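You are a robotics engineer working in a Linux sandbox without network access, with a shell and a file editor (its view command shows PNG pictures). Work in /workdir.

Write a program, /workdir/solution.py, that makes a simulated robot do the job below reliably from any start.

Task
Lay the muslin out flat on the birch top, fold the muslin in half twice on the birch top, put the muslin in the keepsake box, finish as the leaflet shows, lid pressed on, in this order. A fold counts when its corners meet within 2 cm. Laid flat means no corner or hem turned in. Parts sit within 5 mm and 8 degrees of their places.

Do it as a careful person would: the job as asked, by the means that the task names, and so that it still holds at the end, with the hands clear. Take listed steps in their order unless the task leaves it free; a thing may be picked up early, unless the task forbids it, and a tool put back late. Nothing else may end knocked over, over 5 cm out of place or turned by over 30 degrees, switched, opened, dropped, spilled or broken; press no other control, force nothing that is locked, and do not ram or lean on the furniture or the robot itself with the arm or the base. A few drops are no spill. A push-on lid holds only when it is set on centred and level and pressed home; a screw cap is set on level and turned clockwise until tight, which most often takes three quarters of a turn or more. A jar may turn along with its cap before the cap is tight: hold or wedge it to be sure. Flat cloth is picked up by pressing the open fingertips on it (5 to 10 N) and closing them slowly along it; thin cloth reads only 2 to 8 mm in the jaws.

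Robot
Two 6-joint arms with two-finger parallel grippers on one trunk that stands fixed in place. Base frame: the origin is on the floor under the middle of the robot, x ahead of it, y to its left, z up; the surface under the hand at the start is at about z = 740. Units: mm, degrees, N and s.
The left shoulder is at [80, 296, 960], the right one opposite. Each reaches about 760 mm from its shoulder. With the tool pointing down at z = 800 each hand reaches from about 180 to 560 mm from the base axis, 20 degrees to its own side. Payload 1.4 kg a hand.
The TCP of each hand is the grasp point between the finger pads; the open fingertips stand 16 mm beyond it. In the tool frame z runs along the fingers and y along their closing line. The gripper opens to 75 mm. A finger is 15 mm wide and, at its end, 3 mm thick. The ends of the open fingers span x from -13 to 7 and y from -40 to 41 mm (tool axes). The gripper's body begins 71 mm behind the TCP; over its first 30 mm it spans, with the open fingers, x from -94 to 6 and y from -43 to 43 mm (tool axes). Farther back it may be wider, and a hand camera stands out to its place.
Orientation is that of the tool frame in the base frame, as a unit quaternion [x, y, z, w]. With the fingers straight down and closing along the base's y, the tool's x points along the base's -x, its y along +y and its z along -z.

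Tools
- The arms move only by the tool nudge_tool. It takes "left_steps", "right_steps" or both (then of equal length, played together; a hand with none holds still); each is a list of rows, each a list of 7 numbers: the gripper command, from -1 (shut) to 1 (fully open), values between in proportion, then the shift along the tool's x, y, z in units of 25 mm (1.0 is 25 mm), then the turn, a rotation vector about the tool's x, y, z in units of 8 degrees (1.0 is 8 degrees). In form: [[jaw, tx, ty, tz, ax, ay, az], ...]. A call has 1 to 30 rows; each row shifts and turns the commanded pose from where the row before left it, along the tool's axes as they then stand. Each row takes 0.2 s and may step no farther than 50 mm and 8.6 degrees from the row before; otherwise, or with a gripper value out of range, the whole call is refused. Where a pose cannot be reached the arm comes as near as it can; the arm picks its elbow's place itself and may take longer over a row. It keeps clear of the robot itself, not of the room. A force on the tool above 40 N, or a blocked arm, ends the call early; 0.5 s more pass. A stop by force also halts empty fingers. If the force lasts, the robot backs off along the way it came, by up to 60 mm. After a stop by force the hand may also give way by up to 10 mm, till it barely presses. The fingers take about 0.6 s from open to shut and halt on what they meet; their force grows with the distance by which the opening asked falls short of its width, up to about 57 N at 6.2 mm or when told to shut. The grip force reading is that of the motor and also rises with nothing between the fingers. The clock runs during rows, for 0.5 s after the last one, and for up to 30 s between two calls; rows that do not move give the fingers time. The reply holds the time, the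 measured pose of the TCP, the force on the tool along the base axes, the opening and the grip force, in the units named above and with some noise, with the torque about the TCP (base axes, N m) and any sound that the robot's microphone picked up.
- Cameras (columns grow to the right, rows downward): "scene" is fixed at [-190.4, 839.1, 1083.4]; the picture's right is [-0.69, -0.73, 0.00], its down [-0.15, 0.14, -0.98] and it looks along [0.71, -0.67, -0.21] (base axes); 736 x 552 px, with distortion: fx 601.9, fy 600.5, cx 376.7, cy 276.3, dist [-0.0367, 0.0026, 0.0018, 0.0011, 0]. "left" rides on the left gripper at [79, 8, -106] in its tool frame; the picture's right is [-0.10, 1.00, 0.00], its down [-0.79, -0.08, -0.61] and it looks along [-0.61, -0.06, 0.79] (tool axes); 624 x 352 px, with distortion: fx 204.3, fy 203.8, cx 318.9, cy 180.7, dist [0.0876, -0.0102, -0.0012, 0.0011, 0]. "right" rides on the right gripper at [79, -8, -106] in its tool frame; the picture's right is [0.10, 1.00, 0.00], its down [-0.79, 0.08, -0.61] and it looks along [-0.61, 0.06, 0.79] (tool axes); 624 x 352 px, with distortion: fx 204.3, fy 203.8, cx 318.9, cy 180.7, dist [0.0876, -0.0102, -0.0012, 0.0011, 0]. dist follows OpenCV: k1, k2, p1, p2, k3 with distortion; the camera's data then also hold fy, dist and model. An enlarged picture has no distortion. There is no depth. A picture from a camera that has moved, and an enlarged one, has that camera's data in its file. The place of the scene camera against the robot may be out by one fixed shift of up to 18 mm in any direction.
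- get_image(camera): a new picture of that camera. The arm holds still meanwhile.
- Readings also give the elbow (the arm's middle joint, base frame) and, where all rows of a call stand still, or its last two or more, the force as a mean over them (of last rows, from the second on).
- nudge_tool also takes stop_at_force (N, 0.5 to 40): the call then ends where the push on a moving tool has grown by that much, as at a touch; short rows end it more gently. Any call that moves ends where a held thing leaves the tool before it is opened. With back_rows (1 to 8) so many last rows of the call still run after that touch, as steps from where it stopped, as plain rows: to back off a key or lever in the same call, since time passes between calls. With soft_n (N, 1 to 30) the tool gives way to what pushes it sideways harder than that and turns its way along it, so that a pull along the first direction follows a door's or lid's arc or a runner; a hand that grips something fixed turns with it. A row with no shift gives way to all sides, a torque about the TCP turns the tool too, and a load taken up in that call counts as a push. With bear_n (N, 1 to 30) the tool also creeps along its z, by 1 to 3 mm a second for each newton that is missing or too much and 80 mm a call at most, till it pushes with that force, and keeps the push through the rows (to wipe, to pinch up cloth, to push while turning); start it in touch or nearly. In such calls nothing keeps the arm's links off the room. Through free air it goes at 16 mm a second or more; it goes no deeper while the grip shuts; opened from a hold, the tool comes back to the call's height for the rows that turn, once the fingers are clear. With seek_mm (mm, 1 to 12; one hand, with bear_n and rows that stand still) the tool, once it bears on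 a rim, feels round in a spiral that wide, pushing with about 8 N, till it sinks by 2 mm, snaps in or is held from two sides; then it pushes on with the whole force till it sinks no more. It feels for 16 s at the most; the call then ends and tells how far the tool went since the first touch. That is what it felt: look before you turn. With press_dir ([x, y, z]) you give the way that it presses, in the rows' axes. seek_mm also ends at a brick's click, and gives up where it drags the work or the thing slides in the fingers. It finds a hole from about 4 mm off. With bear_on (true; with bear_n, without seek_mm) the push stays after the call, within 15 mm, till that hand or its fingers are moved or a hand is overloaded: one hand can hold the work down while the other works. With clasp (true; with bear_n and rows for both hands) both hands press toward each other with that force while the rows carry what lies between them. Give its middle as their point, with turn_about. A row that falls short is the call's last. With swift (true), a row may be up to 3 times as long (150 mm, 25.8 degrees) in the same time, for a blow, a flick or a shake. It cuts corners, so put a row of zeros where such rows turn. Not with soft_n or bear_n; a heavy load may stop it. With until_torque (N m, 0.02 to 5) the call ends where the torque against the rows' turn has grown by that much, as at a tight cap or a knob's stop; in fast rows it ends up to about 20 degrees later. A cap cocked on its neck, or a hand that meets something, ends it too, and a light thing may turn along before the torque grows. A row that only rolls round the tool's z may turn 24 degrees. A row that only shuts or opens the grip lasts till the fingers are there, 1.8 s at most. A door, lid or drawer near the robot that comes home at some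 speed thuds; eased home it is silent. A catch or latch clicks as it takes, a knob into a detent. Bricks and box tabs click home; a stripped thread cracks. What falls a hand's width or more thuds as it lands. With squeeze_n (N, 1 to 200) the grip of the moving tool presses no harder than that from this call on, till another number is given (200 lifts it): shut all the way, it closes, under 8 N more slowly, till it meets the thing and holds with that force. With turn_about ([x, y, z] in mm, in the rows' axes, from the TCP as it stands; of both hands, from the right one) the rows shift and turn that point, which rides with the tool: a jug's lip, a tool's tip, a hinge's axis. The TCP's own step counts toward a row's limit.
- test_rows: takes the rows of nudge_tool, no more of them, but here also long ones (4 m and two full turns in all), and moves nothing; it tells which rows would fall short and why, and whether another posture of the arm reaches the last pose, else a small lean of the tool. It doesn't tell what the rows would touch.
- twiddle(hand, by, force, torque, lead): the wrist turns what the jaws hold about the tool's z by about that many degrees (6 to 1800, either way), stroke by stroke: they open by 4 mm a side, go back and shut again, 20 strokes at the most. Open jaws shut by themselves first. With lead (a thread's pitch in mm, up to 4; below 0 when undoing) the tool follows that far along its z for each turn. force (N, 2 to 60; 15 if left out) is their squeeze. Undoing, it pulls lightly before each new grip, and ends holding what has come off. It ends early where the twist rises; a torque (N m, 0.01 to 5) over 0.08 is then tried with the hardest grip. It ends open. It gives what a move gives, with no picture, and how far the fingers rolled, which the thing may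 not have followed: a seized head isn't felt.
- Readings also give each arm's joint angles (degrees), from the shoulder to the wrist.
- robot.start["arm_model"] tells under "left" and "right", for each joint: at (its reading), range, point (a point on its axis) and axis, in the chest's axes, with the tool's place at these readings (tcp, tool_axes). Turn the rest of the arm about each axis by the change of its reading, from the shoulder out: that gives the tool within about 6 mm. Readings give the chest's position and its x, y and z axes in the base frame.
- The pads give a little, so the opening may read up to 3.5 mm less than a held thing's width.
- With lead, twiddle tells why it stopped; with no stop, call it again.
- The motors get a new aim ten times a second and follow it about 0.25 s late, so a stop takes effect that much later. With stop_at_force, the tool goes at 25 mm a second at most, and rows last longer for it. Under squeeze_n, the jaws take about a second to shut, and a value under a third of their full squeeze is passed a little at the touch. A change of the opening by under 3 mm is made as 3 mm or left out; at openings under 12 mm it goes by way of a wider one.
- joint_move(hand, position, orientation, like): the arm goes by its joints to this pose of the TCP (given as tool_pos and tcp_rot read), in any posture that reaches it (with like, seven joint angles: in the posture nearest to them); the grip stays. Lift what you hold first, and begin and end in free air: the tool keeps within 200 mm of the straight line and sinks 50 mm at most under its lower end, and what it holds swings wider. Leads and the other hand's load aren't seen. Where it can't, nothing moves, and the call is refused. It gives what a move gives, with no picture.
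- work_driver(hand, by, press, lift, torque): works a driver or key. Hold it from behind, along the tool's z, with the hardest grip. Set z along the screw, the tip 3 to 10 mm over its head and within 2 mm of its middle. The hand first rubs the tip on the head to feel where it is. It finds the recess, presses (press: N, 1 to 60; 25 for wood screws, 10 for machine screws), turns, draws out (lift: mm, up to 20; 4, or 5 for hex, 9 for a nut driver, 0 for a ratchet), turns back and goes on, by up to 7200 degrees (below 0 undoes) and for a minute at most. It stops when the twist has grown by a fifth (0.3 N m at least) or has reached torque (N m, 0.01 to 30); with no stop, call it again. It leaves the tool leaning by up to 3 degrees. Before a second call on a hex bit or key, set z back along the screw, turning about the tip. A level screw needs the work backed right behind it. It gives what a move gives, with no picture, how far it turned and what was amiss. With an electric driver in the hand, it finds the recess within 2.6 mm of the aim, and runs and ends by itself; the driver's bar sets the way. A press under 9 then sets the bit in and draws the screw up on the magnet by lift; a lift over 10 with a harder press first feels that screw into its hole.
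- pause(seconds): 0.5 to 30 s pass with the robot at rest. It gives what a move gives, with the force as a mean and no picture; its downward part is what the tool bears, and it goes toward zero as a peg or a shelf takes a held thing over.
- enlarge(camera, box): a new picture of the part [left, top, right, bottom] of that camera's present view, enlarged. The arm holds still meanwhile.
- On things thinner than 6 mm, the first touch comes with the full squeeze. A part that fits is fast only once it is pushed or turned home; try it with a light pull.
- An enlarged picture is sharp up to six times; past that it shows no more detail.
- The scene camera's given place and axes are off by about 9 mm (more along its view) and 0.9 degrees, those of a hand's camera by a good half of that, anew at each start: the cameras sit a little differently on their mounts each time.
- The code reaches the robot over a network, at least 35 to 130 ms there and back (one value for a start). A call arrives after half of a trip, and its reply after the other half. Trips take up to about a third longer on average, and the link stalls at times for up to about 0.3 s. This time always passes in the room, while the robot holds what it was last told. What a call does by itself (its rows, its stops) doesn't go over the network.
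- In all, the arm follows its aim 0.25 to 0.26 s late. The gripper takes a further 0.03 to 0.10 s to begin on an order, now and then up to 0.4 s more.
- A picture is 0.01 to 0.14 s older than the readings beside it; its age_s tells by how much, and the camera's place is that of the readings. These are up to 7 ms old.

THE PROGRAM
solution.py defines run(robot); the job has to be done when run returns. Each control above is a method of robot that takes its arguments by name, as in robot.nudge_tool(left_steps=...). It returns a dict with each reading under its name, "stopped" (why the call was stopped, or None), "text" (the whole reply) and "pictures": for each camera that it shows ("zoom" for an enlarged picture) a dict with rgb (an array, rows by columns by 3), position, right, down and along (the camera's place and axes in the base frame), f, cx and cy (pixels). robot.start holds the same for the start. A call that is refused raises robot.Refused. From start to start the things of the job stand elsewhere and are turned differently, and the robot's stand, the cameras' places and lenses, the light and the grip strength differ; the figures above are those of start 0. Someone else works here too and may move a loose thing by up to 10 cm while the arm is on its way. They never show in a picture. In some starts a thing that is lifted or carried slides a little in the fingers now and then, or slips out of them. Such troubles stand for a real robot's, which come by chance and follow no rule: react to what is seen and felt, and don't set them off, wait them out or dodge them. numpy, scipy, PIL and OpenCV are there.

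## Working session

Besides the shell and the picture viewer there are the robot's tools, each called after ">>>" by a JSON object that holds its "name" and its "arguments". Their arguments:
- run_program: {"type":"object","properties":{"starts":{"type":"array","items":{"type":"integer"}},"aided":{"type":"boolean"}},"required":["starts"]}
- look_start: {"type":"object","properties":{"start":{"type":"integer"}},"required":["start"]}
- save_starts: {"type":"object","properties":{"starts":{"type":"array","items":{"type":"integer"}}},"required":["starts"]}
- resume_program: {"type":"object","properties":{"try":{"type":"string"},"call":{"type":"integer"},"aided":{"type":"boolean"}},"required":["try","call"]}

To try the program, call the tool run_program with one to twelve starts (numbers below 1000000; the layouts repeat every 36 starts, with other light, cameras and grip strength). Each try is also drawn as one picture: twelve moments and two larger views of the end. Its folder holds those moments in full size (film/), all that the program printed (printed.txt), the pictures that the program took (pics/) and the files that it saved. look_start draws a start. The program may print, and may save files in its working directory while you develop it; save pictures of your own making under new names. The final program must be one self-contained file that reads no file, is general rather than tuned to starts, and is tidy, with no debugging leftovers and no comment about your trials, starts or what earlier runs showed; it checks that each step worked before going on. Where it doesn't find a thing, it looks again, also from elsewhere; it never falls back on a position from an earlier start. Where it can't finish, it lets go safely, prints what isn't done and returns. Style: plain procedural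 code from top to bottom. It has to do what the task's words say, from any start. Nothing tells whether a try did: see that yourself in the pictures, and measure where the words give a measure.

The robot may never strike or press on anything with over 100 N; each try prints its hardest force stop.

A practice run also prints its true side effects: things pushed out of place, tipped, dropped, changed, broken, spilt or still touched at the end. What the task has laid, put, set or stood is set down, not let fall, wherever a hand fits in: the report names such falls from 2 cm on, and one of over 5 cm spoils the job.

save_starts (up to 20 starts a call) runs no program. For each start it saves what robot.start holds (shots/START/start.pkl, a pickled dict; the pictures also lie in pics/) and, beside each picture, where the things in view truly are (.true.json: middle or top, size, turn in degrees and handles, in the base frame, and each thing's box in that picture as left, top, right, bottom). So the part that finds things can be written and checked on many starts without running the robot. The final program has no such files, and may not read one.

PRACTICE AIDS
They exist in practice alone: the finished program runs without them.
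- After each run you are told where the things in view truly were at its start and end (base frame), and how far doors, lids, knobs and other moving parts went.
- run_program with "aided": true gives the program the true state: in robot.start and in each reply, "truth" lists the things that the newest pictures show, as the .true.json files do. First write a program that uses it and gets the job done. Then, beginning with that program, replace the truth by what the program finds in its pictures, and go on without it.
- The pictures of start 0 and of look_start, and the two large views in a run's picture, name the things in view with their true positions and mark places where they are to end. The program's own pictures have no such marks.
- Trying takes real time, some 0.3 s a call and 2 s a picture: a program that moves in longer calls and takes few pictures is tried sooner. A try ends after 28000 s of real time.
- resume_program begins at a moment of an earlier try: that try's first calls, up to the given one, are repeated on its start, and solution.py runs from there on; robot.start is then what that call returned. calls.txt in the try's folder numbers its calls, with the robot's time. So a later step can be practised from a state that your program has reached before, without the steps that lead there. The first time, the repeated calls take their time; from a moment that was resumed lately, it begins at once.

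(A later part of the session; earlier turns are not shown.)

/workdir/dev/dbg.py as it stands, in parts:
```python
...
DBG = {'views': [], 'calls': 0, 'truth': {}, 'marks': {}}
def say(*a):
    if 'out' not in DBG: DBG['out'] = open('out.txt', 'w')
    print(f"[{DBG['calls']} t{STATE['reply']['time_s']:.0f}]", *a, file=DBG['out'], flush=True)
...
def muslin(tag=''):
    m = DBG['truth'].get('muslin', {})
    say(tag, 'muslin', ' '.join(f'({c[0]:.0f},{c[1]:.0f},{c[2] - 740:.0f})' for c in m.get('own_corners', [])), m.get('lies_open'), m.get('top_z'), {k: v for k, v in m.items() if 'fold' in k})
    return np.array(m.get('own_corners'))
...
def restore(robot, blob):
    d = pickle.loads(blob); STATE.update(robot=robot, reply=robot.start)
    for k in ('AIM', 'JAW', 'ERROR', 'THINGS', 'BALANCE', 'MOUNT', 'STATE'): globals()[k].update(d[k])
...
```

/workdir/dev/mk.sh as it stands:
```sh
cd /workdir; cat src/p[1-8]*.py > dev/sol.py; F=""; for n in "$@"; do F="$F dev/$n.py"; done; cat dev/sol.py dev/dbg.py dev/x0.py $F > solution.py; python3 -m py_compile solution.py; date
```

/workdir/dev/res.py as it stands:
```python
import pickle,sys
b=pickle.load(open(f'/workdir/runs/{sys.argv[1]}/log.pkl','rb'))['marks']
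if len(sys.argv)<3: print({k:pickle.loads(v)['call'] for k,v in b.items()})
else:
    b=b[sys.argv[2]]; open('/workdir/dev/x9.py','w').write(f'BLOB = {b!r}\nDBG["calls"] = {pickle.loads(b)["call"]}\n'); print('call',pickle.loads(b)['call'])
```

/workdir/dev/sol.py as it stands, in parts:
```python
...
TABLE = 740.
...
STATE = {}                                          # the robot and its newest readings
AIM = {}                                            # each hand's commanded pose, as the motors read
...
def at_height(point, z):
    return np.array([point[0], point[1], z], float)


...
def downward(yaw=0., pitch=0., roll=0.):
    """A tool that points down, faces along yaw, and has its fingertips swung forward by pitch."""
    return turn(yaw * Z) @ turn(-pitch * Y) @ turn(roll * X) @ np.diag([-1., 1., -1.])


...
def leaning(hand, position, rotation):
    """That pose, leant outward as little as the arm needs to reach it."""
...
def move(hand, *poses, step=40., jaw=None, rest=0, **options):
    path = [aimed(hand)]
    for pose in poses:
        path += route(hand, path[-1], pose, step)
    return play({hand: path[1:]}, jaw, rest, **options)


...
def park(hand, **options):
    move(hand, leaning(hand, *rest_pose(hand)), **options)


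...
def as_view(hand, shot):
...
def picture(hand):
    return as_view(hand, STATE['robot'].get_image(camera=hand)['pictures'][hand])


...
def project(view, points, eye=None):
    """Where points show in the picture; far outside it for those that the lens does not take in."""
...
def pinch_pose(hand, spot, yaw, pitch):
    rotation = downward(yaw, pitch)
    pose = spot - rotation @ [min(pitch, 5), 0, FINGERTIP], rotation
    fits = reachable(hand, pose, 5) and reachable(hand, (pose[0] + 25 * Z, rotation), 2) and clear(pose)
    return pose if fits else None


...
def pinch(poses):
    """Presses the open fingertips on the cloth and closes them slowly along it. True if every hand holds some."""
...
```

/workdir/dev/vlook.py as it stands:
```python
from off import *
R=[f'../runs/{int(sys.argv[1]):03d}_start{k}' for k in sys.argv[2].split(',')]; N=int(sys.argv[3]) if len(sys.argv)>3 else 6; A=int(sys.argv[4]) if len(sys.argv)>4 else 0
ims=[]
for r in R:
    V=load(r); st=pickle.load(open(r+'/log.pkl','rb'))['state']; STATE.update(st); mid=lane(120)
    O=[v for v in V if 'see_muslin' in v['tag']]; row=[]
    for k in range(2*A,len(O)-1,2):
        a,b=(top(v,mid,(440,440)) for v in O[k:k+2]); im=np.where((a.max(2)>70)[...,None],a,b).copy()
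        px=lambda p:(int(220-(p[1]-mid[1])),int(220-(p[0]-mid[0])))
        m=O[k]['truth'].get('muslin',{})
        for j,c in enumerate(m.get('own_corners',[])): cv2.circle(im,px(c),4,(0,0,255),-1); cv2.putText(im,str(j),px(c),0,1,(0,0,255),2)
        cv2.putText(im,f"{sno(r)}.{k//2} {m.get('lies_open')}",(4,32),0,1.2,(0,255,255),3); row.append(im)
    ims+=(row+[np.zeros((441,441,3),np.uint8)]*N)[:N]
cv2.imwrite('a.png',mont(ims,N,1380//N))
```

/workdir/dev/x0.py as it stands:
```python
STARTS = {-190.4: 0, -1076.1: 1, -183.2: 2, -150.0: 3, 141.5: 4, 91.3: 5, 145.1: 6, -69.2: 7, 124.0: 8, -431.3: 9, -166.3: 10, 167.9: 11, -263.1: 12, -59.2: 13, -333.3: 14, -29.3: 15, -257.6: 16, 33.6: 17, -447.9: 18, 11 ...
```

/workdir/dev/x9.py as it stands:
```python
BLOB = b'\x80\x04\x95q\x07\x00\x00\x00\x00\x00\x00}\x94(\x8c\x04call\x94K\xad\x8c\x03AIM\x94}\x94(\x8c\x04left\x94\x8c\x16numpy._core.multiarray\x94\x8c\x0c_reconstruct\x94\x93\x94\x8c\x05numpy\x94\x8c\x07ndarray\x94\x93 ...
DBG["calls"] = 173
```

>>> {"name": "run_program", "arguments": {"starts": [0,8,12,22,26,31,29,1,5,15,33,24], "aided": true}}

```text
start 0: the program ran to its end; ended at 343 s after 245 calls; force stops 0; side effects: none; picture: runs/020_start0/film.png
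truly, at the start (base frame, mm): muslin middle [444.0, 51.0, 758.0], its own corners [[354.0, 88.0, 747.0], [394.0, 5.0, 741.0], [508.0, -1.0, 742.0], [453.0, 124.0, 741.0]], 21% lying open; birch top top [536.0, -5.0, 740.0], turned -90.0 degrees; keepsake box inside top [375.0, 315.0, 744.0], turned -90.0 degrees; little tray middle [563.0, -230.0, 756.0], turned -98.0 degrees; tooth tin middle [582.0, -390.0, 757.0], turned 61.0 degrees; toy brick middle [463.0, -378.0, 758.0], turned -91.0 degrees; keepsake lid middle [376.0, -148.0, 769.0], turned -102.0 degrees; room light switch middle [300.0, -483.0, 1150.0], slid to -0.0 (shut 0.0, open 4.0); keepsake box middle [375.0, 315.0, 775.0], turned -90.0 degrees; lid board middle [434.0, -245.0, 743.0], turned -98.0 degrees
truly, at the end (base frame, mm): muslin middle [419.0, 94.0, 742.0], its own corners [[280.0, 225.0, 749.0], [295.0, -45.0, 744.0], [540.0, -18.0, 741.0], [547.0, 223.0, 741.0]], 95% lying open; birch top top [536.0, -5.0, 740.0], turned -90.0 degrees; keepsake box inside top [374.0, 367.0, 744.0], turned -91.0 degrees; little tray middle [563.0, -230.0, 756.0], turned -98.0 degrees; tooth tin middle [582.0, -390.0, 757.0], turned 61.0 degrees; toy brick middle [463.0, -378.0, 758.0], turned -91.0 degrees; keepsake lid middle [311.0, -242.0, 769.0], turned -90.0 degrees; keepsake box middle [374.0, 367.0, 775.0], turned -91.0 degrees; lid board middle [434.0, -245.0, 743.0], turned -98.0 degrees; leaflet middle [749.0, -275.0, 873.0], turned -90.0 degrees
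truly, parts that move: room light switch slides from 0 (shut) to 4 (open) mm: -0 at the start, -0 to -0 on the way, -0 at the end; pink kit box left front ear turns from 90 (shut) to 0 (open) degrees: -0 at the start, -0 to -0 on the way, -0 at the end; pink kit box left back ear turns from 90 (shut) to 0 (open) degrees: 0 at the start, 0 to 0 on the way, 0 at the end; pink kit box left lid wing turns from 90 (shut) to 0 (open) degrees: 0 at the start, 0 to 0 on the way, 0 at the end; pink kit box left side turns from 90 (shut) to 0 (open) degrees: -0 at the start, -0 to -0 on the way, -0 at the end; pink kit box front wall turns from 90 (shut) to 0 (open) degrees: -0 at the start, -0 to -0 on the way, -0 at the end; pink kit box back wall turns from 90 (shut) to 0 (open) degrees: -0 at the start, -0 to -0 on the way, -0 at the end; pink kit box lid turns from 90 (shut) to 0 (open) degrees: -0 at the start, -0 to -0 on the way, -0 at the end

start 8: the program ran to its end; ended at 378 s after 263 calls; force stops 0; side effects: none; picture: runs/020_start8/film.png
truly, at the start (base frame, mm): muslin middle [442.0, 42.0, 759.0], its own corners [[354.0, 62.0, 745.0], [389.0, 0.0, 741.0], [499.0, -11.0, 741.0], [450.0, 140.0, 741.0]], 22% lying open; birch top top [536.0, -5.0, 740.0], turned -90.0 degrees; keepsake box inside top [375.0, 315.0, 744.0], turned -90.0 degrees; little tray middle [590.0, -187.0, 756.0], turned 88.0 degrees; tooth tin middle [554.0, -401.0, 758.0], turned -119.0 degrees; toy brick middle [599.0, -337.0, 758.0], turned -117.0 degrees; keepsake lid middle [413.0, -205.0, 769.0], turned 0.0 degrees; keepsake box middle [375.0, 315.0, 775.0], turned -90.0 degrees; lid board middle [461.0, -268.0, 743.0], turned -91.0 degrees
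truly, at the end (base frame, mm): muslin middle [430.0, 77.0, 742.0], its own corners [[550.0, 221.0, 741.0], [286.0, 196.0, 751.0], [313.0, -76.0, 743.0], [555.0, -28.0, 741.0]], 96% lying open; birch top top [536.0, -5.0, 740.0], turned -90.0 degrees; keepsake box inside top [373.0, 370.0, 744.0], turned -91.0 degrees; little tray middle [590.0, -187.0, 756.0], turned 88.0 degrees; tooth tin middle [554.0, -401.0, 758.0], turned -119.0 degrees; toy brick middle [599.0, -337.0, 758.0], turned -117.0 degrees; keepsake lid middle [311.0, -242.0, 769.0], turned 0.0 degrees; keepsake box middle [373.0, 370.0, 775.0], turned -91.0 degrees; lid board middle [461.0, -268.0, 743.0], turned -91.0 degrees; room light switch middle [300.0, -483.0, 1150.0], slid to -0.0 (shut 0.0, open 4.0)
truly, parts that move: room light switch slides from 0 (shut) to 4 (open) mm: -0 at the start, -0 to -0 on the way, -0 at the end

start 12: the program ran to its end; ended at 345 s after 251 calls; force stops 1, the hardest at 40 N; side effects: none; picture: runs/020_start12/film.png
truly, at the start (base frame, mm): muslin middle [470.0, 42.0, 763.0], its own corners [[390.0, 89.0, 741.0], [411.0, -9.0, 740.0], [523.0, 19.0, 741.0], [496.0, 148.0, 741.0]], 23% lying open; birch top top [536.0, -5.0, 740.0], turned -90.0 degrees; keepsake box inside top [375.0, 315.0, 744.0], turned -90.0 degrees; little tray middle [580.0, -253.0, 756.0], turned -91.0 degrees; tooth tin middle [574.0, -395.0, 758.0], turned -91.0 degrees; toy brick middle [472.0, -402.0, 758.0], turned -91.0 degrees; keepsake lid middle [403.0, -177.0, 769.0], turned -72.0 degrees; room light switch middle [300.0, -483.0, 1150.0], slid to -0.0 (shut 0.0, open 4.0); keepsake box middle [375.0, 315.0, 775.0], turned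 -90.0 degrees; lid board middle [454.0, -283.0, 743.0], turned -91.0 degrees
truly, at the end (base frame, mm): muslin middle [435.0, 87.0, 743.0], its own corners [[303.0, 226.0, 741.0], [306.0, -39.0, 741.0], [551.0, -48.0, 743.0], [550.0, 211.0, 742.0]], 92% lying open; birch top top [536.0, -5.0, 740.0], turned -90.0 degrees; keepsake box inside top [370.0, 373.0, 744.0], turned -92.0 degrees; little tray middle [580.0, -253.0, 756.0], turned -91.0 degrees; tooth tin middle [574.0, -395.0, 758.0], turned -91.0 degrees; toy brick middle [472.0, -402.0, 758.0], turned -91.0 degrees; keepsake lid middle [310.0, -240.0, 768.0], turned -89.0 degrees; keepsake box middle [370.0, 373.0, 775.0], turned -92.0 degrees; lid board middle [454.0, -283.0, 743.0], turned -91.0 degrees; leaflet middle [740.0, -262.0, 873.0], turned -89.0 degrees
truly, parts that move: room light switch slides from 0 (shut) to 4 (open) mm: -0 at the start, -0 to -0 on the way, -0 at the end

start 22: the program ran to its end; ended at 317 s after 234 calls; force stops 0; side effects: none; picture: runs/020_start22/film.png
truly, at the start (base frame, mm): muslin middle [480.0, 44.0, 760.0], its own corners [[392.0, 55.0, 746.0], [423.0, 11.0, 741.0], [543.0, -6.0, 742.0], [512.0, 146.0, 741.0]], 23% lying open; birch top top [536.0, -5.0, 740.0], turned -90.0 degrees; keepsake box inside top [375.0, 315.0, 744.0], turned -90.0 degrees; little tray middle [582.0, -243.0, 756.0], turned -89.0 degrees; tooth tin middle [545.0, -422.0, 756.0], turned -76.0 degrees; toy brick middle [389.0, -373.0, 758.0], turned -166.0 degrees; keepsake lid middle [369.0, -190.0, 768.0], turned -80.0 degrees; lid board middle [456.0, -277.0, 743.0], turned -89.0 degrees; keepsake box middle [375.0, 315.0, 775.0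], turned -90.0 degrees
truly, at the end (base frame, mm): muslin middle [447.0, 63.0, 743.0], its own corners [[342.0, -78.0, 741.0], [533.0, -19.0, 741.0], [558.0, 216.0, 747.0], [298.0, 169.0, 749.0]], 90% lying open; birch top top [536.0, -5.0, 740.0], turned -90.0 degrees; keepsake box inside top [375.0, 366.0, 744.0], turned -90.0 degrees; little tray middle [582.0, -243.0, 756.0], turned -89.0 degrees; tooth tin middle [545.0, -422.0, 756.0], turned -76.0 degrees; toy brick middle [389.0, -373.0, 758.0], turned -166.0 degrees; keepsake lid middle [310.0, -223.0, 768.0], turned -89.0 degrees; keepsake box middle [375.0, 366.0, 775.0], turned -90.0 degrees; lid board middle [456.0, -277.0, 743.0], turned -89.0 degrees; leaflet middle [736.0, -267.0, 873.0], turned -90.0 degrees; room light switch middle [300.0, -483.0, 1150.0], slid to -0.0 (shut 0.0, open 4.0)
truly, parts that move: room light switch slides from 0 (shut) to 4 (open) mm: -0 at the start, -0 to -0 on the way, -0 at the end

start 26: the program ran to its end; ended at 381 s after 272 calls; force stops 0; side effects: none; picture: runs/020_start26/film.png
truly, at the start (base frame, mm): muslin middle [486.0, 31.0, 763.0], its own corners [[399.0, 41.0, 744.0], [445.0, -4.0, 741.0], [539.0, -44.0, 748.0], [494.0, 129.0, 743.0]], 21% lying open; birch top top [536.0, -5.0, 740.0], turned -90.0 degrees; keepsake box inside top [375.0, 315.0, 744.0], turned -90.0 degrees; little tray middle [599.0, -212.0, 755.0], turned 87.0 degrees; tooth tin middle [599.0, -374.0, 757.0], turned -76.0 degrees; toy brick middle [502.0, -390.0, 758.0], turned -15.0 degrees; keepsake lid middle [388.0, -153.0, 769.0], turned 66.0 degrees; keepsake box middle [375.0, 315.0, 775.0], turned -90.0 degrees; lid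 board middle [433.0, -262.0, 743.0], turned -90.0 degrees; pink baby t-shirt middle [741.0, 88.0, 770.0], its own corners (two of the hem, then the upper outer ends) [[681.0, 52.0, 742.0], [722.0, 73.0, 741.0], [817.0, 38.0, 744.0], [698.0, 179.0, 741.0]], the middle of its top edge [816.0, 132.0, 749.0], 24% lying open
truly, at the end (base frame, mm): muslin middle [429.0, 86.0, 743.0], its own corners [[301.0, -52.0, 743.0], [553.0, -28.0, 741.0], [558.0, 215.0, 748.0], [300.0, 212.0, 750.0]], 87% lying open; birch top top [536.0, -5.0, 740.0], turned -90.0 degrees; keepsake box inside top [390.0, 379.0, 744.0], turned -92.0 degrees; little tray middle [599.0, -212.0, 755.0], turned 87.0 degrees; tooth tin middle [599.0, -374.0, 757.0], turned -76.0 degrees; toy brick middle [502.0, -390.0, 758.0], turned -15.0 degrees; keepsake lid middle [313.0, -244.0, 769.0], turned 90.0 degrees; keepsake box middle [390.0, 379.0, 775.0], turned -92.0 degrees; lid board middle [433.0, -262.0, 743.0], turned -90.0 degrees

start 31: the program ran to its end; ended at 323 s after 234 calls; force stops 0; side effects: none; picture: runs/020_start31/film.png
truly, at the start (base frame, mm): muslin middle [441.0, 32.0, 762.0], its own corners [[361.0, 60.0, 741.0], [390.0, -15.0, 741.0], [501.0, -31.0, 741.0], [474.0, 121.0, 741.0]], 23% lying open; birch top top [536.0, -5.0, 740.0], turned -90.0 degrees; keepsake box inside top [375.0, 315.0, 744.0], turned -90.0 degrees; little tray middle [562.0, -208.0, 756.0], turned -82.0 degrees; tooth tin middle [590.0, -371.0, 758.0], turned -149.0 degrees; toy brick middle [471.0, -403.0, 752.0], turned 97.0 degrees; keepsake lid middle [390.0, -238.0, 769.0], turned -82.0 degrees; keepsake box middle [375.0, 315.0, 775.0], turned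 -90.0 degrees; lid board middle [441.0, -256.0, 743.0], turned -82.0 degrees
truly, at the end (base frame, mm): muslin middle [428.0, 64.0, 746.0], its own corners [[276.0, -52.0, 741.0], [453.0, -3.0, 741.0], [569.0, 159.0, 752.0], [373.0, 165.0, 747.0]], 62% lying open; birch top top [536.0, -5.0, 740.0], turned -90.0 degrees; keepsake box inside top [374.0, 372.0, 744.0], turned -91.0 degrees; little tray middle [562.0, -208.0, 756.0], turned -82.0 degrees; tooth tin middle [590.0, -371.0, 758.0], turned -149.0 degrees; toy brick middle [471.0, -403.0, 752.0], turned 97.0 degrees; keepsake lid middle [314.0, -242.0, 769.0], turned -90.0 degrees; keepsake box middle [374.0, 372.0, 775.0], turned -91.0 degrees; lid board middle [441.0, -256.0, 743.0], turned -82.0 degrees; leaflet middle [741.0, -236.0, 873.0], turned -90.0 degrees

start 29: the program ran to its end; ended at 393 s after 276 calls; force stops 0; side effects: none; picture: runs/020_start29/film.png
truly, at the start (base frame, mm): muslin middle [473.0, 27.0, 759.0], its own corners [[389.0, 49.0, 745.0], [432.0, -26.0, 741.0], [535.0, 10.0, 741.0], [506.0, 140.0, 741.0]], 24% lying open; birch top top [536.0, -5.0, 740.0], turned -90.0 degrees; keepsake box inside top [375.0, 315.0, 744.0], turned -90.0 degrees; little tray middle [608.0, -179.0, 755.0], turned -89.0 degrees; tooth tin middle [568.0, -394.0, 758.0], turned -88.0 degrees; toy brick middle [510.0, -414.0, 758.0], turned 73.0 degrees; keepsake lid middle [430.0, -158.0, 769.0], turned 174.0 degrees; keepsake box middle [375.0, 315.0, 775.0], turned -90.0 degrees; lid board middle [443.0, -288.0, 743.0], turned -88.0 degrees
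truly, at the end (base frame, mm): muslin middle [387.0, 89.0, 743.0], its own corners [[251.0, -31.0, 754.0], [477.0, -10.0, 741.0], [529.0, 216.0, 745.0], [269.0, 215.0, 743.0]], 90% lying open; birch top top [536.0, -5.0, 740.0], turned -90.0 degrees; keepsake box inside top [373.0, 367.0, 744.0], turned -90.0 degrees; little tray middle [608.0, -179.0, 755.0], turned -89.0 degrees; tooth tin middle [568.0, -394.0, 758.0], turned -88.0 degrees; toy brick middle [510.0, -414.0, 758.0], turned 73.0 degrees; keepsake lid middle [308.0, -241.0, 768.0], turned 180.0 degrees; keepsake box middle [373.0, 367.0, 775.0], turned -90.0 degrees; lid board middle [443.0, -288.0, 743.0], turned -88.0 degrees; room light switch middle [300.0, -483.0, 1150.0], slid to -0.0 (shut 0.0, open 4.0)
truly, parts that move: room light switch slides from 0 (shut) to 4 (open) mm: -0 at the start, -0 to -0 on the way, -0 at the end

start 1: the program ran to its end; ended at 335 s after 244 calls; force stops 1, the hardest at 40 N; side effects: none; picture: runs/020_start1/film.png
truly, at the start (base frame, mm): muslin middle [498.0, 35.0, 757.0], its own corners [[409.0, 68.0, 747.0], [444.0, -17.0, 741.0], [557.0, -56.0, 743.0], [523.0, 100.0, 742.0]], 26% lying open; birch top top [536.0, -5.0, 740.0], turned -90.0 degrees; keepsake box inside top [375.0, 315.0, 744.0], turned -90.0 degrees; little tray middle [573.0, -213.0, 756.0], turned -110.0 degrees; tooth tin middle [591.0, -372.0, 758.0], turned -119.0 degrees; toy brick middle [407.0, -381.0, 758.0], turned 104.0 degrees; keepsake lid middle [345.0, -224.0, 769.0], turned -7.0 degrees; keepsake box middle [375.0, 315.0, 775.0], turned -90.0 degrees; lid board middle [435.0, -260.0, 743.0], turned -91.0 degrees
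truly, at the end (base frame, mm): muslin middle [328.0, 88.0, 745.0], its own corners [[294.0, 257.0, 741.0], [344.0, 90.0, 741.0], [310.0, -103.0, 745.0], [428.0, 103.0, 758.0]], 52% lying open; birch top top [536.0, -5.0, 740.0], turned -90.0 degrees; keepsake box inside top [370.0, 374.0, 744.0], turned -91.0 degrees; little tray middle [573.0, -213.0, 756.0], turned -110.0 degrees; tooth tin middle [591.0, -372.0, 758.0], turned -119.0 degrees; toy brick middle [407.0, -381.0, 758.0], turned 104.0 degrees; keepsake lid middle [312.0, -231.0, 769.0], turned 0.0 degrees; keepsake box middle [370.0, 374.0, 775.0], turned -91.0 degrees; lid board middle [435.0, -260.0, 743.0], turned -91.0 degrees
truly, parts that move: pink kit box left back ear turns from 90 (shut) to 0 (open) degrees: 0 at the start, 0 to 0 on the way, 0 at the end; pink kit box left lid wing turns from 90 (shut) to 0 (open) degrees: 0 at the start, 0 to 0 on the way, 0 at the end; pink kit box left side turns from 90 (shut) to 0 (open) degrees: -0 at the start, -0 to -0 on the way, -0 at the end; pink kit box back wall turns from 90 (shut) to 0 (open) degrees: -0 at the start, -0 to -0 on the way, -0 at the end; pink kit box left front ear turns from 90 (shut) to 0 (open) degrees: -0 at the start, -0 to -0 on the way, -0 at the end; pink kit box front wall turns from 90 (shut) to 0 (open) degrees: -0 at the start, -0 to -0 on the way, -0 at the end; pink kit box wall top turns from 90 (shut) to 0 (open) degrees: -0 at the start, -0 to -0 on the way, -0 at the end; pink kit box inner wall turns from 90 (shut) to 0 (open) degrees: -0 at the start, -0 to -0 on the way, -0 at the end

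start 5: the program ran to its end; ended at 370 s after 283 calls; force stops 1, the hardest at 40 N; side effects: none; picture: runs/020_start5/film.png
truly, at the start (base frame, mm): muslin middle [499.0, -53.0, 762.0], its own corners [[408.0, -51.0, 745.0], [457.0, -103.0, 741.0], [556.0, -121.0, 747.0], [508.0, 37.0, 741.0]], 21% lying open; birch top top [536.0, -105.0, 740.0], turned -90.0 degrees; keepsake box inside top [375.0, 215.0, 744.0], turned -90.0 degrees; little tray middle [582.0, -334.0, 756.0], turned -92.0 degrees; tooth tin middle [530.0, -485.0, 758.0], turned 79.0 degrees; toy brick middle [609.0, -488.0, 758.0], turned 168.0 degrees; keepsake lid middle [389.0, -266.0, 769.0], turned 14.0 degrees; keepsake box middle [375.0, 215.0, 775.0], turned -90.0 degrees; lid board middle [455.0, -361.0, 743.0], turned -92.0 degrees
truly, at the end (base frame, mm): muslin middle [428.0, 4.0, 743.0], its own corners [[562.0, -118.0, 741.0], [482.0, 52.0, 744.0], [283.0, 129.0, 741.0], [317.0, -115.0, 759.0]], 86% lying open; birch top top [536.0, -105.0, 740.0], turned -90.0 degrees; keepsake box inside top [373.0, 269.0, 744.0], turned -91.0 degrees; little tray middle [582.0, -334.0, 756.0], turned -92.0 degrees; tooth tin middle [530.0, -485.0, 758.0], turned 79.0 degrees; toy brick middle [609.0, -488.0, 758.0], turned 167.0 degrees; keepsake lid middle [313.0, -341.0, 769.0], turned 0.0 degrees; keepsake box middle [373.0, 269.0, 775.0], turned -91.0 degrees; lid board middle [455.0, -361.0, 743.0], turned -92.0 degrees

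start 15: the program ran to its end; ended at 322 s after 261 calls; force stops 0; side effects: none; picture: runs/020_start15/film.png
truly, at the start (base frame, mm): muslin middle [418.0, 49.0, 760.0], its own corners [[330.0, 61.0, 746.0], [362.0, 12.0, 741.0], [499.0, -8.0, 741.0], [436.0, 132.0, 741.0]], 24% lying open; birch top top [486.0, -5.0, 740.0], turned -90.0 degrees; keepsake box inside top [325.0, 315.0, 744.0], turned -90.0 degrees; little tray middle [532.0, -231.0, 756.0], turned 86.0 degrees; tooth tin middle [491.0, -408.0, 758.0], turned -28.0 degrees; toy brick middle [400.0, -401.0, 758.0], turned -76.0 degrees; keepsake lid middle [344.0, -251.0, 769.0], turned -87.0 degrees; room light switch middle [250.0, -483.0, 1150.0], slid to -0.0 (shut 0.0, open 4.0); keepsake box middle [325.0, 315.0, 775.0], turned -90.0 degrees; lid board middle [393.0, -274.0, 743.0], turned -87.0 degrees; pink baby t-shirt middle [691.0, 88.0, 770.0], its own corners (two of the hem, then the upper outer ends) [[631.0, 52.0, 742.0], [672.0, 73.0, 741.0], [767.0, 38.0, 744.0], [648.0, 179.0, 741.0]], the middle of its top edge [766.0, 132.0, 749.0], 24% lying open; leaflet middle [696.0, -280.0, 873.0], turned -91.0 degrees
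truly, at the end (base frame, mm): muslin middle [421.0, 89.0, 743.0], its own corners [[295.0, -52.0, 741.0], [551.0, -35.0, 741.0], [547.0, 226.0, 742.0], [309.0, 193.0, 765.0]], 91% lying open; birch top top [486.0, -5.0, 740.0], turned -90.0 degrees; keepsake box inside top [325.0, 367.0, 744.0], turned -91.0 degrees; little tray middle [532.0, -231.0, 756.0], turned 86.0 degrees; tooth tin middle [491.0, -408.0, 758.0], turned -28.0 degrees; toy brick middle [400.0, -401.0, 758.0], turned -76.0 degrees; keepsake lid middle [268.0, -244.0, 768.0], turned -90.0 degrees; keepsake box middle [325.0, 367.0, 775.0], turned -91.0 degrees; lid board middle [393.0, -274.0, 743.0], turned -87.0 degrees; leaflet middle [696.0, -280.0, 873.0], turned -91.0 degrees; pink baby t-shirt middle [691.0, 88.0, 770.0], its own corners (two of the hem, then the upper outer ends) [[631.0, 52.0, 742.0], [672.0, 73.0, 741.0], [767.0, 38.0, 744.0], [648.0, 179.0, 741.0]], the middle of its top edge [766.0, 132.0, 749.0], 24% lying open; leaflet middle [699.0, 470.0, 873.0], turned -90.0 degrees
truly, parts that move: room light switch slides from 0 (shut) to 4 (open) mm: -0 at the start, -0 to -0 on the way, -0 at the end; pink kit box lid turns from 90 (shut) to 0 (open) degrees: -0 at the start, -0 to -0 on the way, -0 at the end; pink kit box lid flap turns from 90 (shut) to 0 (open) degrees: 0 at the start, 0 to 0 on the way, 0 at the end

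start 33: the program ran to its end; ended at 341 s after 257 calls; force stops 0; side effects: none; picture: runs/020_start33/film.png
truly, at the start (base frame, mm): muslin middle [388.0, 41.0, 758.0], its own corners [[286.0, 65.0, 744.0], [332.0, -32.0, 741.0], [446.0, -41.0, 742.0], [432.0, 124.0, 741.0]], 27% lying open; birch top top [436.0, -5.0, 740.0], turned -90.0 degrees; keepsake box inside top [275.0, 315.0, 744.0], turned -90.0 degrees; little tray middle [465.0, -157.0, 756.0], turned -91.0 degrees; tooth tin middle [466.0, -319.0, 758.0], turned -78.0 degrees; toy brick middle [326.0, -409.0, 756.0], turned -111.0 degrees; keepsake lid middle [266.0, -228.0, 769.0], turned -173.0 degrees; keepsake box middle [275.0, 315.0, 775.0], turned -90.0 degrees; lid board middle [338.0, -264.0, 743.0], turned -90.0 degrees; pink baby t-shirt middle [641.0, 88.0, 770.0], its own corners (two of the hem, then the upper outer ends) [[581.0, 52.0, 742.0], [622.0, 73.0, 741.0], [717.0, 38.0, 744.0], [598.0, 179.0, 741.0]], the middle of its top edge [716.0, 132.0, 749.0], 24% lying open; leaflet middle [641.0, -280.0, 873.0], turned -90.0 degrees; leaflet middle [649.0, 470.0, 873.0], turned -90.0 degrees
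truly, at the end (base frame, mm): muslin middle [382.0, 81.0, 743.0], its own corners [[511.0, -50.0, 741.0], [255.0, -47.0, 741.0], [247.0, 215.0, 747.0], [489.0, 204.0, 741.0]], 91% lying open; birch top top [436.0, -5.0, 740.0], turned -90.0 degrees; keepsake box inside top [265.0, 384.0, 744.0], turned -89.0 degrees; little tray middle [523.0, -160.0, 753.0], turned -90.0 degrees; tooth tin middle [466.0, -319.0, 758.0], turned -78.0 degrees; toy brick middle [326.0, -409.0, 756.0], turned -111.0 degrees; keepsake lid middle [271.0, -243.0, 769.0], turned -180.0 degrees; keepsake box middle [265.0, 384.0, 775.0], turned -89.0 degrees; lid board middle [338.0, -265.0, 743.0], turned -90.0 degrees; leaflet middle [647.0, -281.0, 873.0], turned -91.0 degrees; pink baby t-shirt middle [642.0, 88.0, 769.0], its own corners (two of the hem, then the upper outer ends) [[586.0, 51.0, 742.0], [622.0, 74.0, 741.0], [717.0, 38.0, 744.0], [598.0, 179.0, 741.0]], the middle of its top edge [716.0, 132.0, 749.0], 24% lying open; leaflet middle [653.0, 487.0, 873.0], turned -90.0 degrees
truly, parts that move: room light switch slides from 0 (shut) to 4 (open) mm: -0 at the start, -0 to -0 on the way, -0 at the end; pink kit box left back ear turns from 90 (shut) to 0 (open) degrees: 0 at the start, 0 to 0 on the way, 0 at the end; pink kit box left lid wing turns from 90 (shut) to 0 (open) degrees: 0 at the start, 0 to 0 on the way, 0 at the end; pink kit box left front ear turns from 90 (shut) to 0 (open) degrees: -0 at the start, -0 to -0 on the way, -0 at the end; pink kit box left side turns from 90 (shut) to 0 (open) degrees: -0 at the start, -0 to -0 on the way, -0 at the end; pink kit box front wall turns from 90 (shut) to 0 (open) degrees: -0 at the start, -0 to -0 on the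 way, -0 at the end; pink kit box back wall turns from 90 (shut) to 0 (open) degrees: -0 at the start, -0 to -0 on the way, -0 at the end; pink kit box lid turns from 90 (shut) to 0 (open) degrees: -0 at the start, -0 to -0 on the way, -0 at the end

start 24: the program ran to its end; ended at 356 s after 265 calls; force stops 0; side effects: none; picture: runs/020_start24/film.png
truly, at the start (base frame, mm): muslin middle [409.0, -50.0, 759.0], its own corners [[326.0, 11.0, 745.0], [357.0, -77.0, 742.0], [435.0, -159.0, 741.0], [426.0, 24.0, 740.0]], 24% lying open; keepsake box inside top [375.0, 215.0, 744.0], turned -90.0 degrees; little tray middle [568.0, -363.0, 756.0], turned -98.0 degrees; tooth tin middle [547.0, -517.0, 758.0], turned -102.0 degrees; toy brick middle [487.0, -509.0, 758.0], turned 159.0 degrees; keepsake lid middle [394.0, -347.0, 769.0], turned -98.0 degrees; room light switch middle [300.0, -583.0, 1150.0], slid to -0.0 (shut 0.0, open 4.0); keepsake box middle [375.0, 215.0, 775.0], turned -90.0 degrees; lid board middle [438.0, -378.0, 743.0], turned -98.0 degrees
truly, at the end (base frame, mm): muslin middle [462.0, -31.0, 745.0], its own corners [[354.0, 75.0, 741.0], [401.0, -161.0, 749.0], [522.0, -135.0, 741.0], [536.0, 115.0, 746.0]], 65% lying open; birch top top [536.0, -105.0, 740.0], turned -90.0 degrees; keepsake box inside top [368.0, 274.0, 744.0], turned -92.0 degrees; little tray middle [568.0, -363.0, 756.0], turned -98.0 degrees; tooth tin middle [547.0, -517.0, 758.0], turned -102.0 degrees; toy brick middle [487.0, -509.0, 758.0], turned 159.0 degrees; keepsake lid middle [311.0, -341.0, 769.0], turned -90.0 degrees; keepsake box middle [368.0, 274.0, 775.0], turned -92.0 degrees; lid board middle [438.0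, -378.0, 743.0], turned -98.0 degrees; leaflet middle [731.0, -363.0, 873.0], turned -90.0 degrees
truly, parts that move: room light switch slides from 0 (shut) to 4 (open) mm: -0 at the start, -0 to -0 on the way, -0 at the end
```

```bash
cd /workdir/dev && cat > st2.py <<'E'
import re,sys,glob
for f in sorted(glob.glob(f'../runs/{int(sys.argv[1]):03d}_start*/out.txt'),key=lambda f:int(f.split('start')[-1].split('/')[0])):
    s=f.split('start')[-1].split('/')[0]; o=[]
    for l in open(f):
        if '!!' in l: o.append('!'+('F' if 'force' in l else 'S' if 'left the' in l else 'R' if 'as far' in l or 'short' in l else '?'))
        elif 'look' in l and 'muslin' in l: o.append(l.split(') ')[-1].split()[0])
        elif 'variant' in l: v=l.split('variant')[1].split(); o.append('<'+''.join(v[1:3])+{'1':'b','-1':'f'}.get(v[3],'?'))
        elif 'laid muslin' in l: o.append('>')
        elif 'fetch' in l or 'ERR' in l: o.append(l.split()[2])
    print(s,' '.join(o).replace(' >','>'))
E
python3 st2.py 20; python3 vlook.py 20 0,8,12,22,26,31 7 2; grep -h '!!' ../runs/020*/out.txt | cut -c1-260 | grep -i force
```

```text
0 0.21 <00f 0.22 <00f !R> 0.54 <00b> 0.78 <00f> 0.95 <00b> 0.95 <20f 0.93 <20b> 0.95 <20f> 0.97 <20b> 0.93 <20f> 0.95
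1 0.26 <00b ERR !R 0.28 <00f 0.29 <00b !F> 0.51 <00f> 0.63 <00b !R> 0.77 <00b> !R 0.8 <21b 0.85 <21b 0.83 <21b> 0.47 <00b> 0.52
5 0.21 <00b> 0.65 <00f 0.63 <00b !F !R> 0.65 <00f !R !R> 0.92 <11b> 0.92 <31b fetch 0.32 <00b> 0.42 <00f !R !R !R> 0.76 <00b !R !R !R !R> !R 0.8 <31f !R> 0.86
8 0.22 <00f> 0.39 <00b> 0.55 <00f !?> 0.79 <10b> 0.87 <10f> 0.87 <21b> 0.93 <21b> 0.9 <21f> 0.95 <21b> 0.87 <21f> 0.96
12 0.23 <00b 0.24 <00f !?> 0.67 <00b> !R 0.93 <11f !?> 0.93 <11b> !R 0.93 <31f 0.91 <31f> 0.93 <31b !F !R 0.96 <31f> 0.93 <31f> 0.92
15 0.24 <00f 0.24 <00b> 0.35 <00f !R !R !R> 0.74 <00b !R !R 0.74 <00f !R !R> 0.78 <00b !? !R 0.78 <00f !R !R> 0.86 <00b> 0.88 <00f !R> !R 0.91 <00f> !R 0.91
22 0.23 <00b> !R 0.56 <00f> 0.87 <20b> 0.84 <20f> 0.84 <20b> 0.79 <00f> 0.92 <00b !R !R 0.92 <00f> 0.9 <00b !R !R 0.9 <00b !R !R 0.9
24 0.24 <00f !? !R> 0.48 <00b> 0.85 <31f !R !? !?> 0.88 <31f !R !? !?> 0.89 <31b 0.91 <11f !R !R !R> 0.72 <00b !R !R 0.72 <00f !R !? !R> 0.81 <11f !R !R !R> 0.65 <00b !R !R 0.65
26 0.21 <00b> !R 0.48 <00f> 0.39 <00b 0.39 <00b> 0.8 <21b> 0.68 <00f !R> 0.92 <10b> 0.91 <10f> 0.88 <10b !R> 0.91 <10f !R> 0.87
29 0.24 <00b !R !R> !R 0.74 <00b !R !R !R> 0.5 <00f> 0.81 <00b> 0.77 <00f !R> 0.83 <20b> 0.82 <20f !R> 0.84 <20b> 0.83 <20f 0.86 <20b> 0.9
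31 !R 0.23 <00f 0.25 <00b 0.27 <00f> 0.72 <00b> 0.9 <31f 0.34 <00b 0.33 <00f> 0.46 <00f> 0.57 <00f> 0.57 <00f> 0.62
33 0.27 <00f> 0.37 <00b ERR 0.41 <00f !R> 0.64 <00b> 0.93 <21f> 0.4 <00f ERR 0.42 <00f ERR 0.46 <00b> 0.32 <00f> 0.51 <00b> 0.91
[91 t121]   !! nudge_tool ['stopped in row 1 (left hand): the force on the tool passed its limit at 40 N (the readings are from after the stop); the commanded pose is now the measured one'] ['_run_code', 'shake_out', 'pinch', 'shut_slowly', 'grip'] ('left', ar
[201 t273]   !! nudge_tool ['stopped in row 1 (left hand): the force on the tool passed its limit at 40 N (the readings are from after the stop); the commanded pose is now the measured one'] ['_run_code', 'shake_out', 'pinch', 'shut_slowly', 'grip'] ('left', a
[99 t129]   !! nudge_tool ['stopped in row 1 (right hand): the force on the tool passed its limit at 40 N (the readings are from after the stop); the commanded pose is now the measured one'] ['_run_code', 'shake_out', 'pinch', 'shut_slowly', 'grip'] ('left', a
```

View /workdir/dev/a.png

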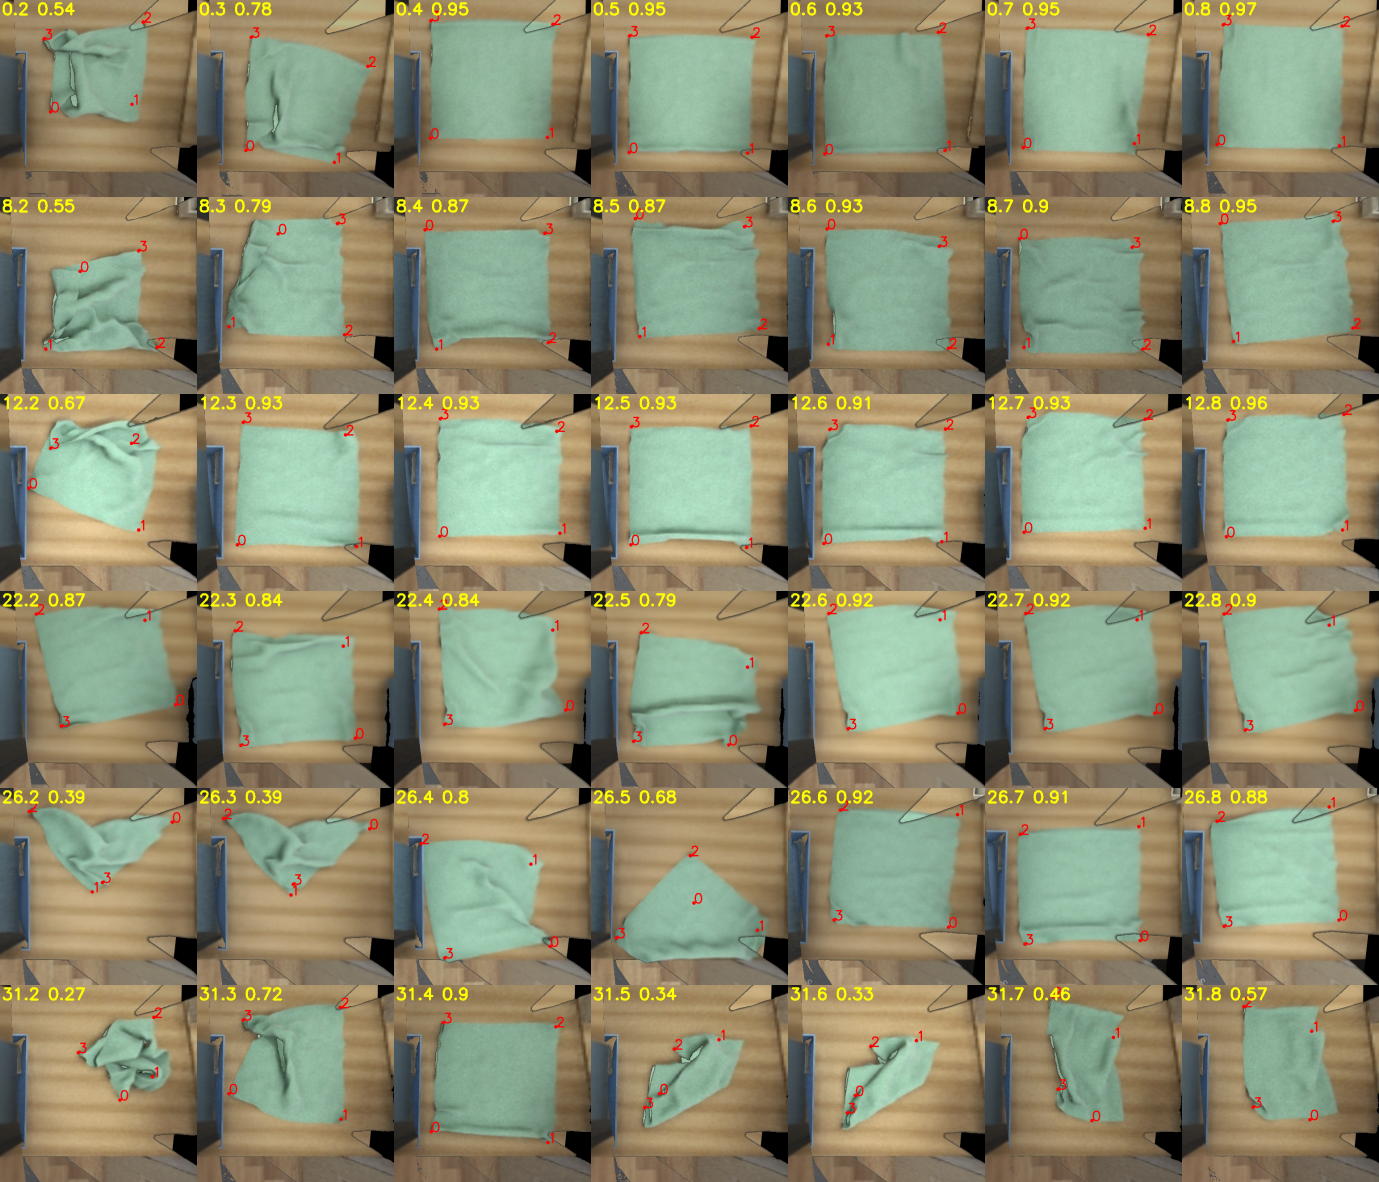

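```bash
cd /workdir/runs && grep -E 'muslin|span|variant' 020_start22/out.txt | grep -v '!!' | cut -c1-130 | sed 's/{}//' | head -44; grep -h '!!' 020*/out.txt | grep -v force | cut -c1-330 | sed -n '1~7p'
```

```text
[60 t75] look 0 muslin (392,55,6) (423,11,1) (543,-6,2) (512,146,1) 0.23 800.0 
[60 t75] variant False 0 0 1
[77 t96]   span 201 [(2.0, 44.0), (2.2, 49.9)]
[77 t96] hang muslin (492,-20,283) (459,27,77) (527,237,113) (503,218,267) 0.17 1034.0 
[80 t102] laid muslin (280,-18,25) (398,-6,5) (446,227,7) (276,210,1) 0.56 774.0 
[85 t108] look 1 muslin (265,-18,1) (398,-6,6) (447,226,7) (297,225,3) 0.56 775.0 
[85 t108] variant False 0 0 -1
[96 t121]   span 244 [(1.5, 50.4), (2.3, 49.6)]
[96 t121] hang muslin (339,-73,79) (327,-19,264) (324,220,285) (314,172,33) 0.11 1034.0 
[99 t128] laid muslin (355,-83,1) (543,-12,4) (543,220,16) (308,173,21) 0.82 775.0 
[104 t133] look 2 muslin (355,-83,1) (544,-14,1) (558,229,3) (307,173,21) 0.87 761.0 
[104 t133] variant True 2 0 1
[115 t153]   span 209 [(2.2, 9.1), (2.0, 27.8)]
[115 t153] hang muslin (496,-3,265) (501,-10,79) (547,232,83) (486,203,276) 0.18 1046.0 
[118 t160] laid muslin (279,-25,1) (486,-17,1) (518,224,11) (271,202,2) 0.8 770.0 
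[123 t166] look 3 muslin (280,-44,1) (486,-17,1) (520,225,9) (264,212,5) 0.84 769.0 
[123 t166] variant True 2 0 -1
[133 t185]   span 193 [(2.1, 33.9), (1.6, 40.2)]
[133 t185] hang muslin (333,-41,72) (304,-6,249) (338,189,270) (285,209,61) 0.18 1033.0 
[136 t192] laid muslin (347,-70,1) (520,-9,0) (557,192,1) (312,199,7) 0.75 773.0 
[141 t198] look 4 muslin (343,-74,1) (522,-45,1) (569,209,3) (311,197,8) 0.84 771.0 
[141 t198] variant True 2 0 1
[152 t218]   span 212 [(1.8, 49.7), (1.6, 32.6)]
[152 t218] hang muslin (494,-14,262) (517,-52,120) (522,203,76) (488,204,278) 0.2 1044.0 
[155 t225] laid muslin (275,-14,1) (439,-41,1) (515,198,10) (276,202,1) 0.76 773.0 
[160 t230] look 5 muslin (265,2,1) (439,-40,1) (516,198,10) (273,215,2) 0.79 769.0 
[160 t230] variant True 0 0 -1
[171 t245]   span 242 [(1.6, 50.0), (2.4, 50.3)]
[171 t245] hang muslin (312,-63,58) (329,-36,261) (323,224,286) (326,180,31) 0.09 1031.0 
[174 t252] laid muslin (336,-71,1) (546,-31,0) (543,223,16) (301,176,10) 0.87 770.0 
[179 t257] look 6 muslin (336,-70,1) (545,-30,1) (559,219,7) (301,176,10) 0.92 759.0 
[179 t257] variant True 0 0 1
[190 t267] look 7 muslin (336,-70,1) (545,-30,1) (559,219,7) (301,176,10) 0.92 759.0 
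[190 t267] variant True 0 0 -1
[202 t282]   span 249 [(1.6, 50.1), (2.2, 49.5)]
[202 t282] hang muslin (324,-75,63) (327,-34,257) (322,225,283) (316,172,27) 0.11 1031.0 
[205 t289] laid muslin (342,-79,1) (544,-25,0) (542,226,16) (298,169,10) 0.88 768.0 
[210 t295] look 8 muslin (342,-78,1) (533,-19,1) (558,216,7) (298,169,9) 0.9 756.0 
[210 t295] variant True 0 0 1
[221 t306] look 9 muslin (342,-78,1) (533,-19,1) (558,216,7) (298,169,9) 0.9 756.0 
[221 t306] variant True 0 0 1
[232 t316] look end muslin (342,-78,1) (533,-19,1) (558,216,7) (298,169,9) 0.9 756.0 
[89 t106]   !! nudge_tool ['left hand out of reach, approached as far as the arm can: row 3 (row 3: the arm would meet the other arm; short by 11.0 mm and 0.0 degrees)'] ['_run_module_as_main', '_run_code', 'shake_out', 'lay', 'glide'] ('left', array([-17.1,  60.4,  58.8,  59.1,   2.3,  62.5]), array([ 35.6,  -6.7,   0. ,  97.3,
[156 t207]   !! nudge_tool ["right hand out of reach, approached as far as the arm can: row 1 (row 1: the arm can't take that pose from this posture; short by 0.0 mm and 3.0 degrees)"] ['_run_module_as_main', '_run_code', 'shake_out', 'lay', 'grip'] ('left', array([-25.1,  26.1, 134.6,  19.8,   2.8,  50.7]), array([ 25. ,  23.8,
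[144 t174]   !! nudge_tool ['left hand out of reach, approached as far as the arm can: row 4 (row 4: the arm would meet the other arm; short by 35.0 mm and 0.0 degrees)'] ['_run_module_as_main', '_run_code', 'shake_out', 'hang', 'glide'] ('left', array([-32. ,  -0.3,  91.4,  80. ,   2.6,  50.9]), array([ 22.3,  24.1,   0. ,  84.
[228 t289]   !! nudge_tool ["right hand out of reach, approached as far as the arm can: row 1 (row 1: the arm can't take that pose from this posture; short by 0.0 mm and 3.0 degrees)"] ['_run_code', 'shake_out', 'lay', 'let_go', 'grip'] ('left', array([-16.1,  56.3,  71.5,  46.3,   0. ,  66.5]), array([ 16.2,  55.6,   0. ,  71.8
[222 t306]   !! nudge_tool ['left hand out of reach, approached as far as the arm can: row 6 (row 6: the arm would meet the other arm; short by 31.0 mm and 2.0 degrees)'] ['_run_module_as_main', '_run_code', 'shake_out', 'pinch', 'move_both'] ('left', array([-34.7,  16. , 115.3,  47.3,   2.1,  32.1]), array([ 30.8,  12.1,   0. ,
[145 t191]   !! nudge_tool ['left hand out of reach, approached as far as the arm can: row 4 (row 4: the arm would meet the other arm; short by 10.0 mm and 0.0 degrees)', 'the right forearm leant on something, up to 8 N'] ['_run_module_as_main', '_run_code', 'shake_out', 'lay', 'glide'] ('left', array([-26. ,  65.7,  48.5,  57.3
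[198 t271]   !! nudge_tool ['left hand out of reach, approached as far as the arm can: row 4 (row 4: the arm would meet the other arm; short by 20.0 mm and 0.0 degrees)'] ['_run_module_as_main', '_run_code', 'shake_out', 'pinch', 'move_both'] ('left', array([-40.1,  42.9,  95.1,  41.4,   1. ,  30. ]), array([ 39.8,  39.5,   0. ,
[255 t346]   !! nudge_tool ['left hand out of reach, approached as far as the arm can: row 5 (row 5: the arm would meet the other arm; short by 3.0 mm and 0.0 degrees)'] ['_run_module_as_main', '_run_code', 'shake_out', 'pinch', 'move_both'] ('left', array([-41. ,  36.2,  84.8,  58.1,   0.8,  23. ]), array([ 40.4,  34.5,   0. , 
[81 t107]   !! nudge_tool ['left hand out of reach, approached as far as the arm can: row 1 (row 1: the arm would meet the other arm; short by 12.0 mm and 1.0 degrees)'] ['_run_code', 'shake_out', 'lay', 'home_in', 'move_both'] ('left', array([-31.9,  20. , 136.8,  19.8,   2.7,  48.4]), array([ 29.7,  18.4,   0. , 133. ,  23.2, 
[55 t67]   !! nudge_tool ["left hand out of reach, approached as far as the arm can: row 1 (row 1: the arm can't take that pose from this posture; short by 0.0 mm and 4.0 degrees)"] ['_run_module_as_main', '_run_code', 'prepare', 'slide_box', 'grip'] ('left', array([ -2.9,  26.9, 116.3,  35.4,  -0.5,  -3.5]), array([  4.6,  24.7
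[219 t289]   !! nudge_tool ['right hand out of reach, approached as far as the arm can: row 2 (row 2: the arm would meet the other arm; short by 24.0 mm and 2.0 degrees)'] ['_run_module_as_main', '_run_code', 'shake_out', 'lay', 'glide'] ('left', array([-27.3,  71.9,  35.4,  68.1,   3.8,  51.2]), array([ 49.8,  10. ,   0. ,  79.
[113 t145]   !! nudge_tool ['the right forearm leant on something, up to 6 N'] ['_run_module_as_main', '_run_code', 'shake_out', 'lay', 'glide'] ('left', array([-15.7,  58.3,  62.2,  56. ,   9.9,  62.5]), array([ 16. ,  56.8,   0. ,  63.9,  55.3,  80.2, -61.7])) ('right', array([ 30.7,  71.7,  35.9,  57.8, -17.4, -46.3]), array(
```

```bash
cd /workdir && python3 dev/res.py 020_start22 look2 && cat > dev/x2.py <<'E'
def zoom_at(hand, p, half=40):
    v = picture(hand); u = project(v, np.array(p, float)); b = np.clip([u[0] - half, u[1] - half * .56, u[0] + half, u[1] + half * .56], 0, [623, 351, 623, 351])
    as_view(hand, STATE['robot'].enlarge(camera=hand, box=[int(x) for x in b])['pictures']['zoom'])
def tip_pose(h, p, z, yaw): return next(filter(None, (pinch_pose(h, at_height(p, TABLE + z), yaw, k) for k in (0, 8, 16, 24, 32, 40))))
def corners(): return np.array(DBG['truth']['muslin']['own_corners'])
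def gaze(h, p, yaw, pitch=20, back=60, half=70):
    R = downward(yaw, pitch); move(h, leaning(h, p + R @ [-25, 0, -back], R), jaw=75, rest=2); zoom_at(h, p, half)
def shake(hands, v, n):
    rows = {}
    for h in hands:
        d = AIM[h][1].T @ np.array(v, float) / 25; rows[h + '_steps'] = [[-1, *(s * d).tolist(), 0, 0, 0] for s in [1, -1] * n] + [[-1, 0, 0, 0, 0, 0, 0]] * 4
    STATE['reply'] = STATE['robot'].nudge_tool(swift=True, **rows)
E
cat > dev/e14.py <<'E'
def main(robot):
    restore(robot, BLOB); picture('right'); C = muslin('start'); park('left')
    gaze('right', C[1], 45, 10, 50); park('right')
    p = tip_pose('left', C[2] + [-8, -14, 0], 0, -45); say(pinch({'left': p}))
    move('left', leaning('left', np.array([450., 170, 950]), downward(-45)), leaning('left', np.array([400., 130, 1110]), downward(-45)), rest=3); picture('right'); C = muslin('hang')
    gaze('right', C[1], 70, 45, 70); muslin('seen'); park('right')
    shake(['left'], [0, 0, -90], 3); STATE['reply'] = robot.pause(seconds=2); picture('right'); C = muslin('shaken z')
    gaze('right', C[1], 70, 45, 70); muslin('seen'); park('right')
    shake(['left'], [90, 0, 0], 3); STATE['reply'] = robot.pause(seconds=2); picture('right'); C = muslin('shaken x')
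    gaze('right', C[1], 70, 45, 70); muslin('seen'); gaze('right', C[1], 20, 45, 70); gaze('right', C[0], 50, 45, 70); gaze('right', C[3], 50, 45, 90); park('right')
E
bash dev/mk.sh x1 c3 x2 x9 e14
```

```text
call 104
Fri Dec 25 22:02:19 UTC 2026
```

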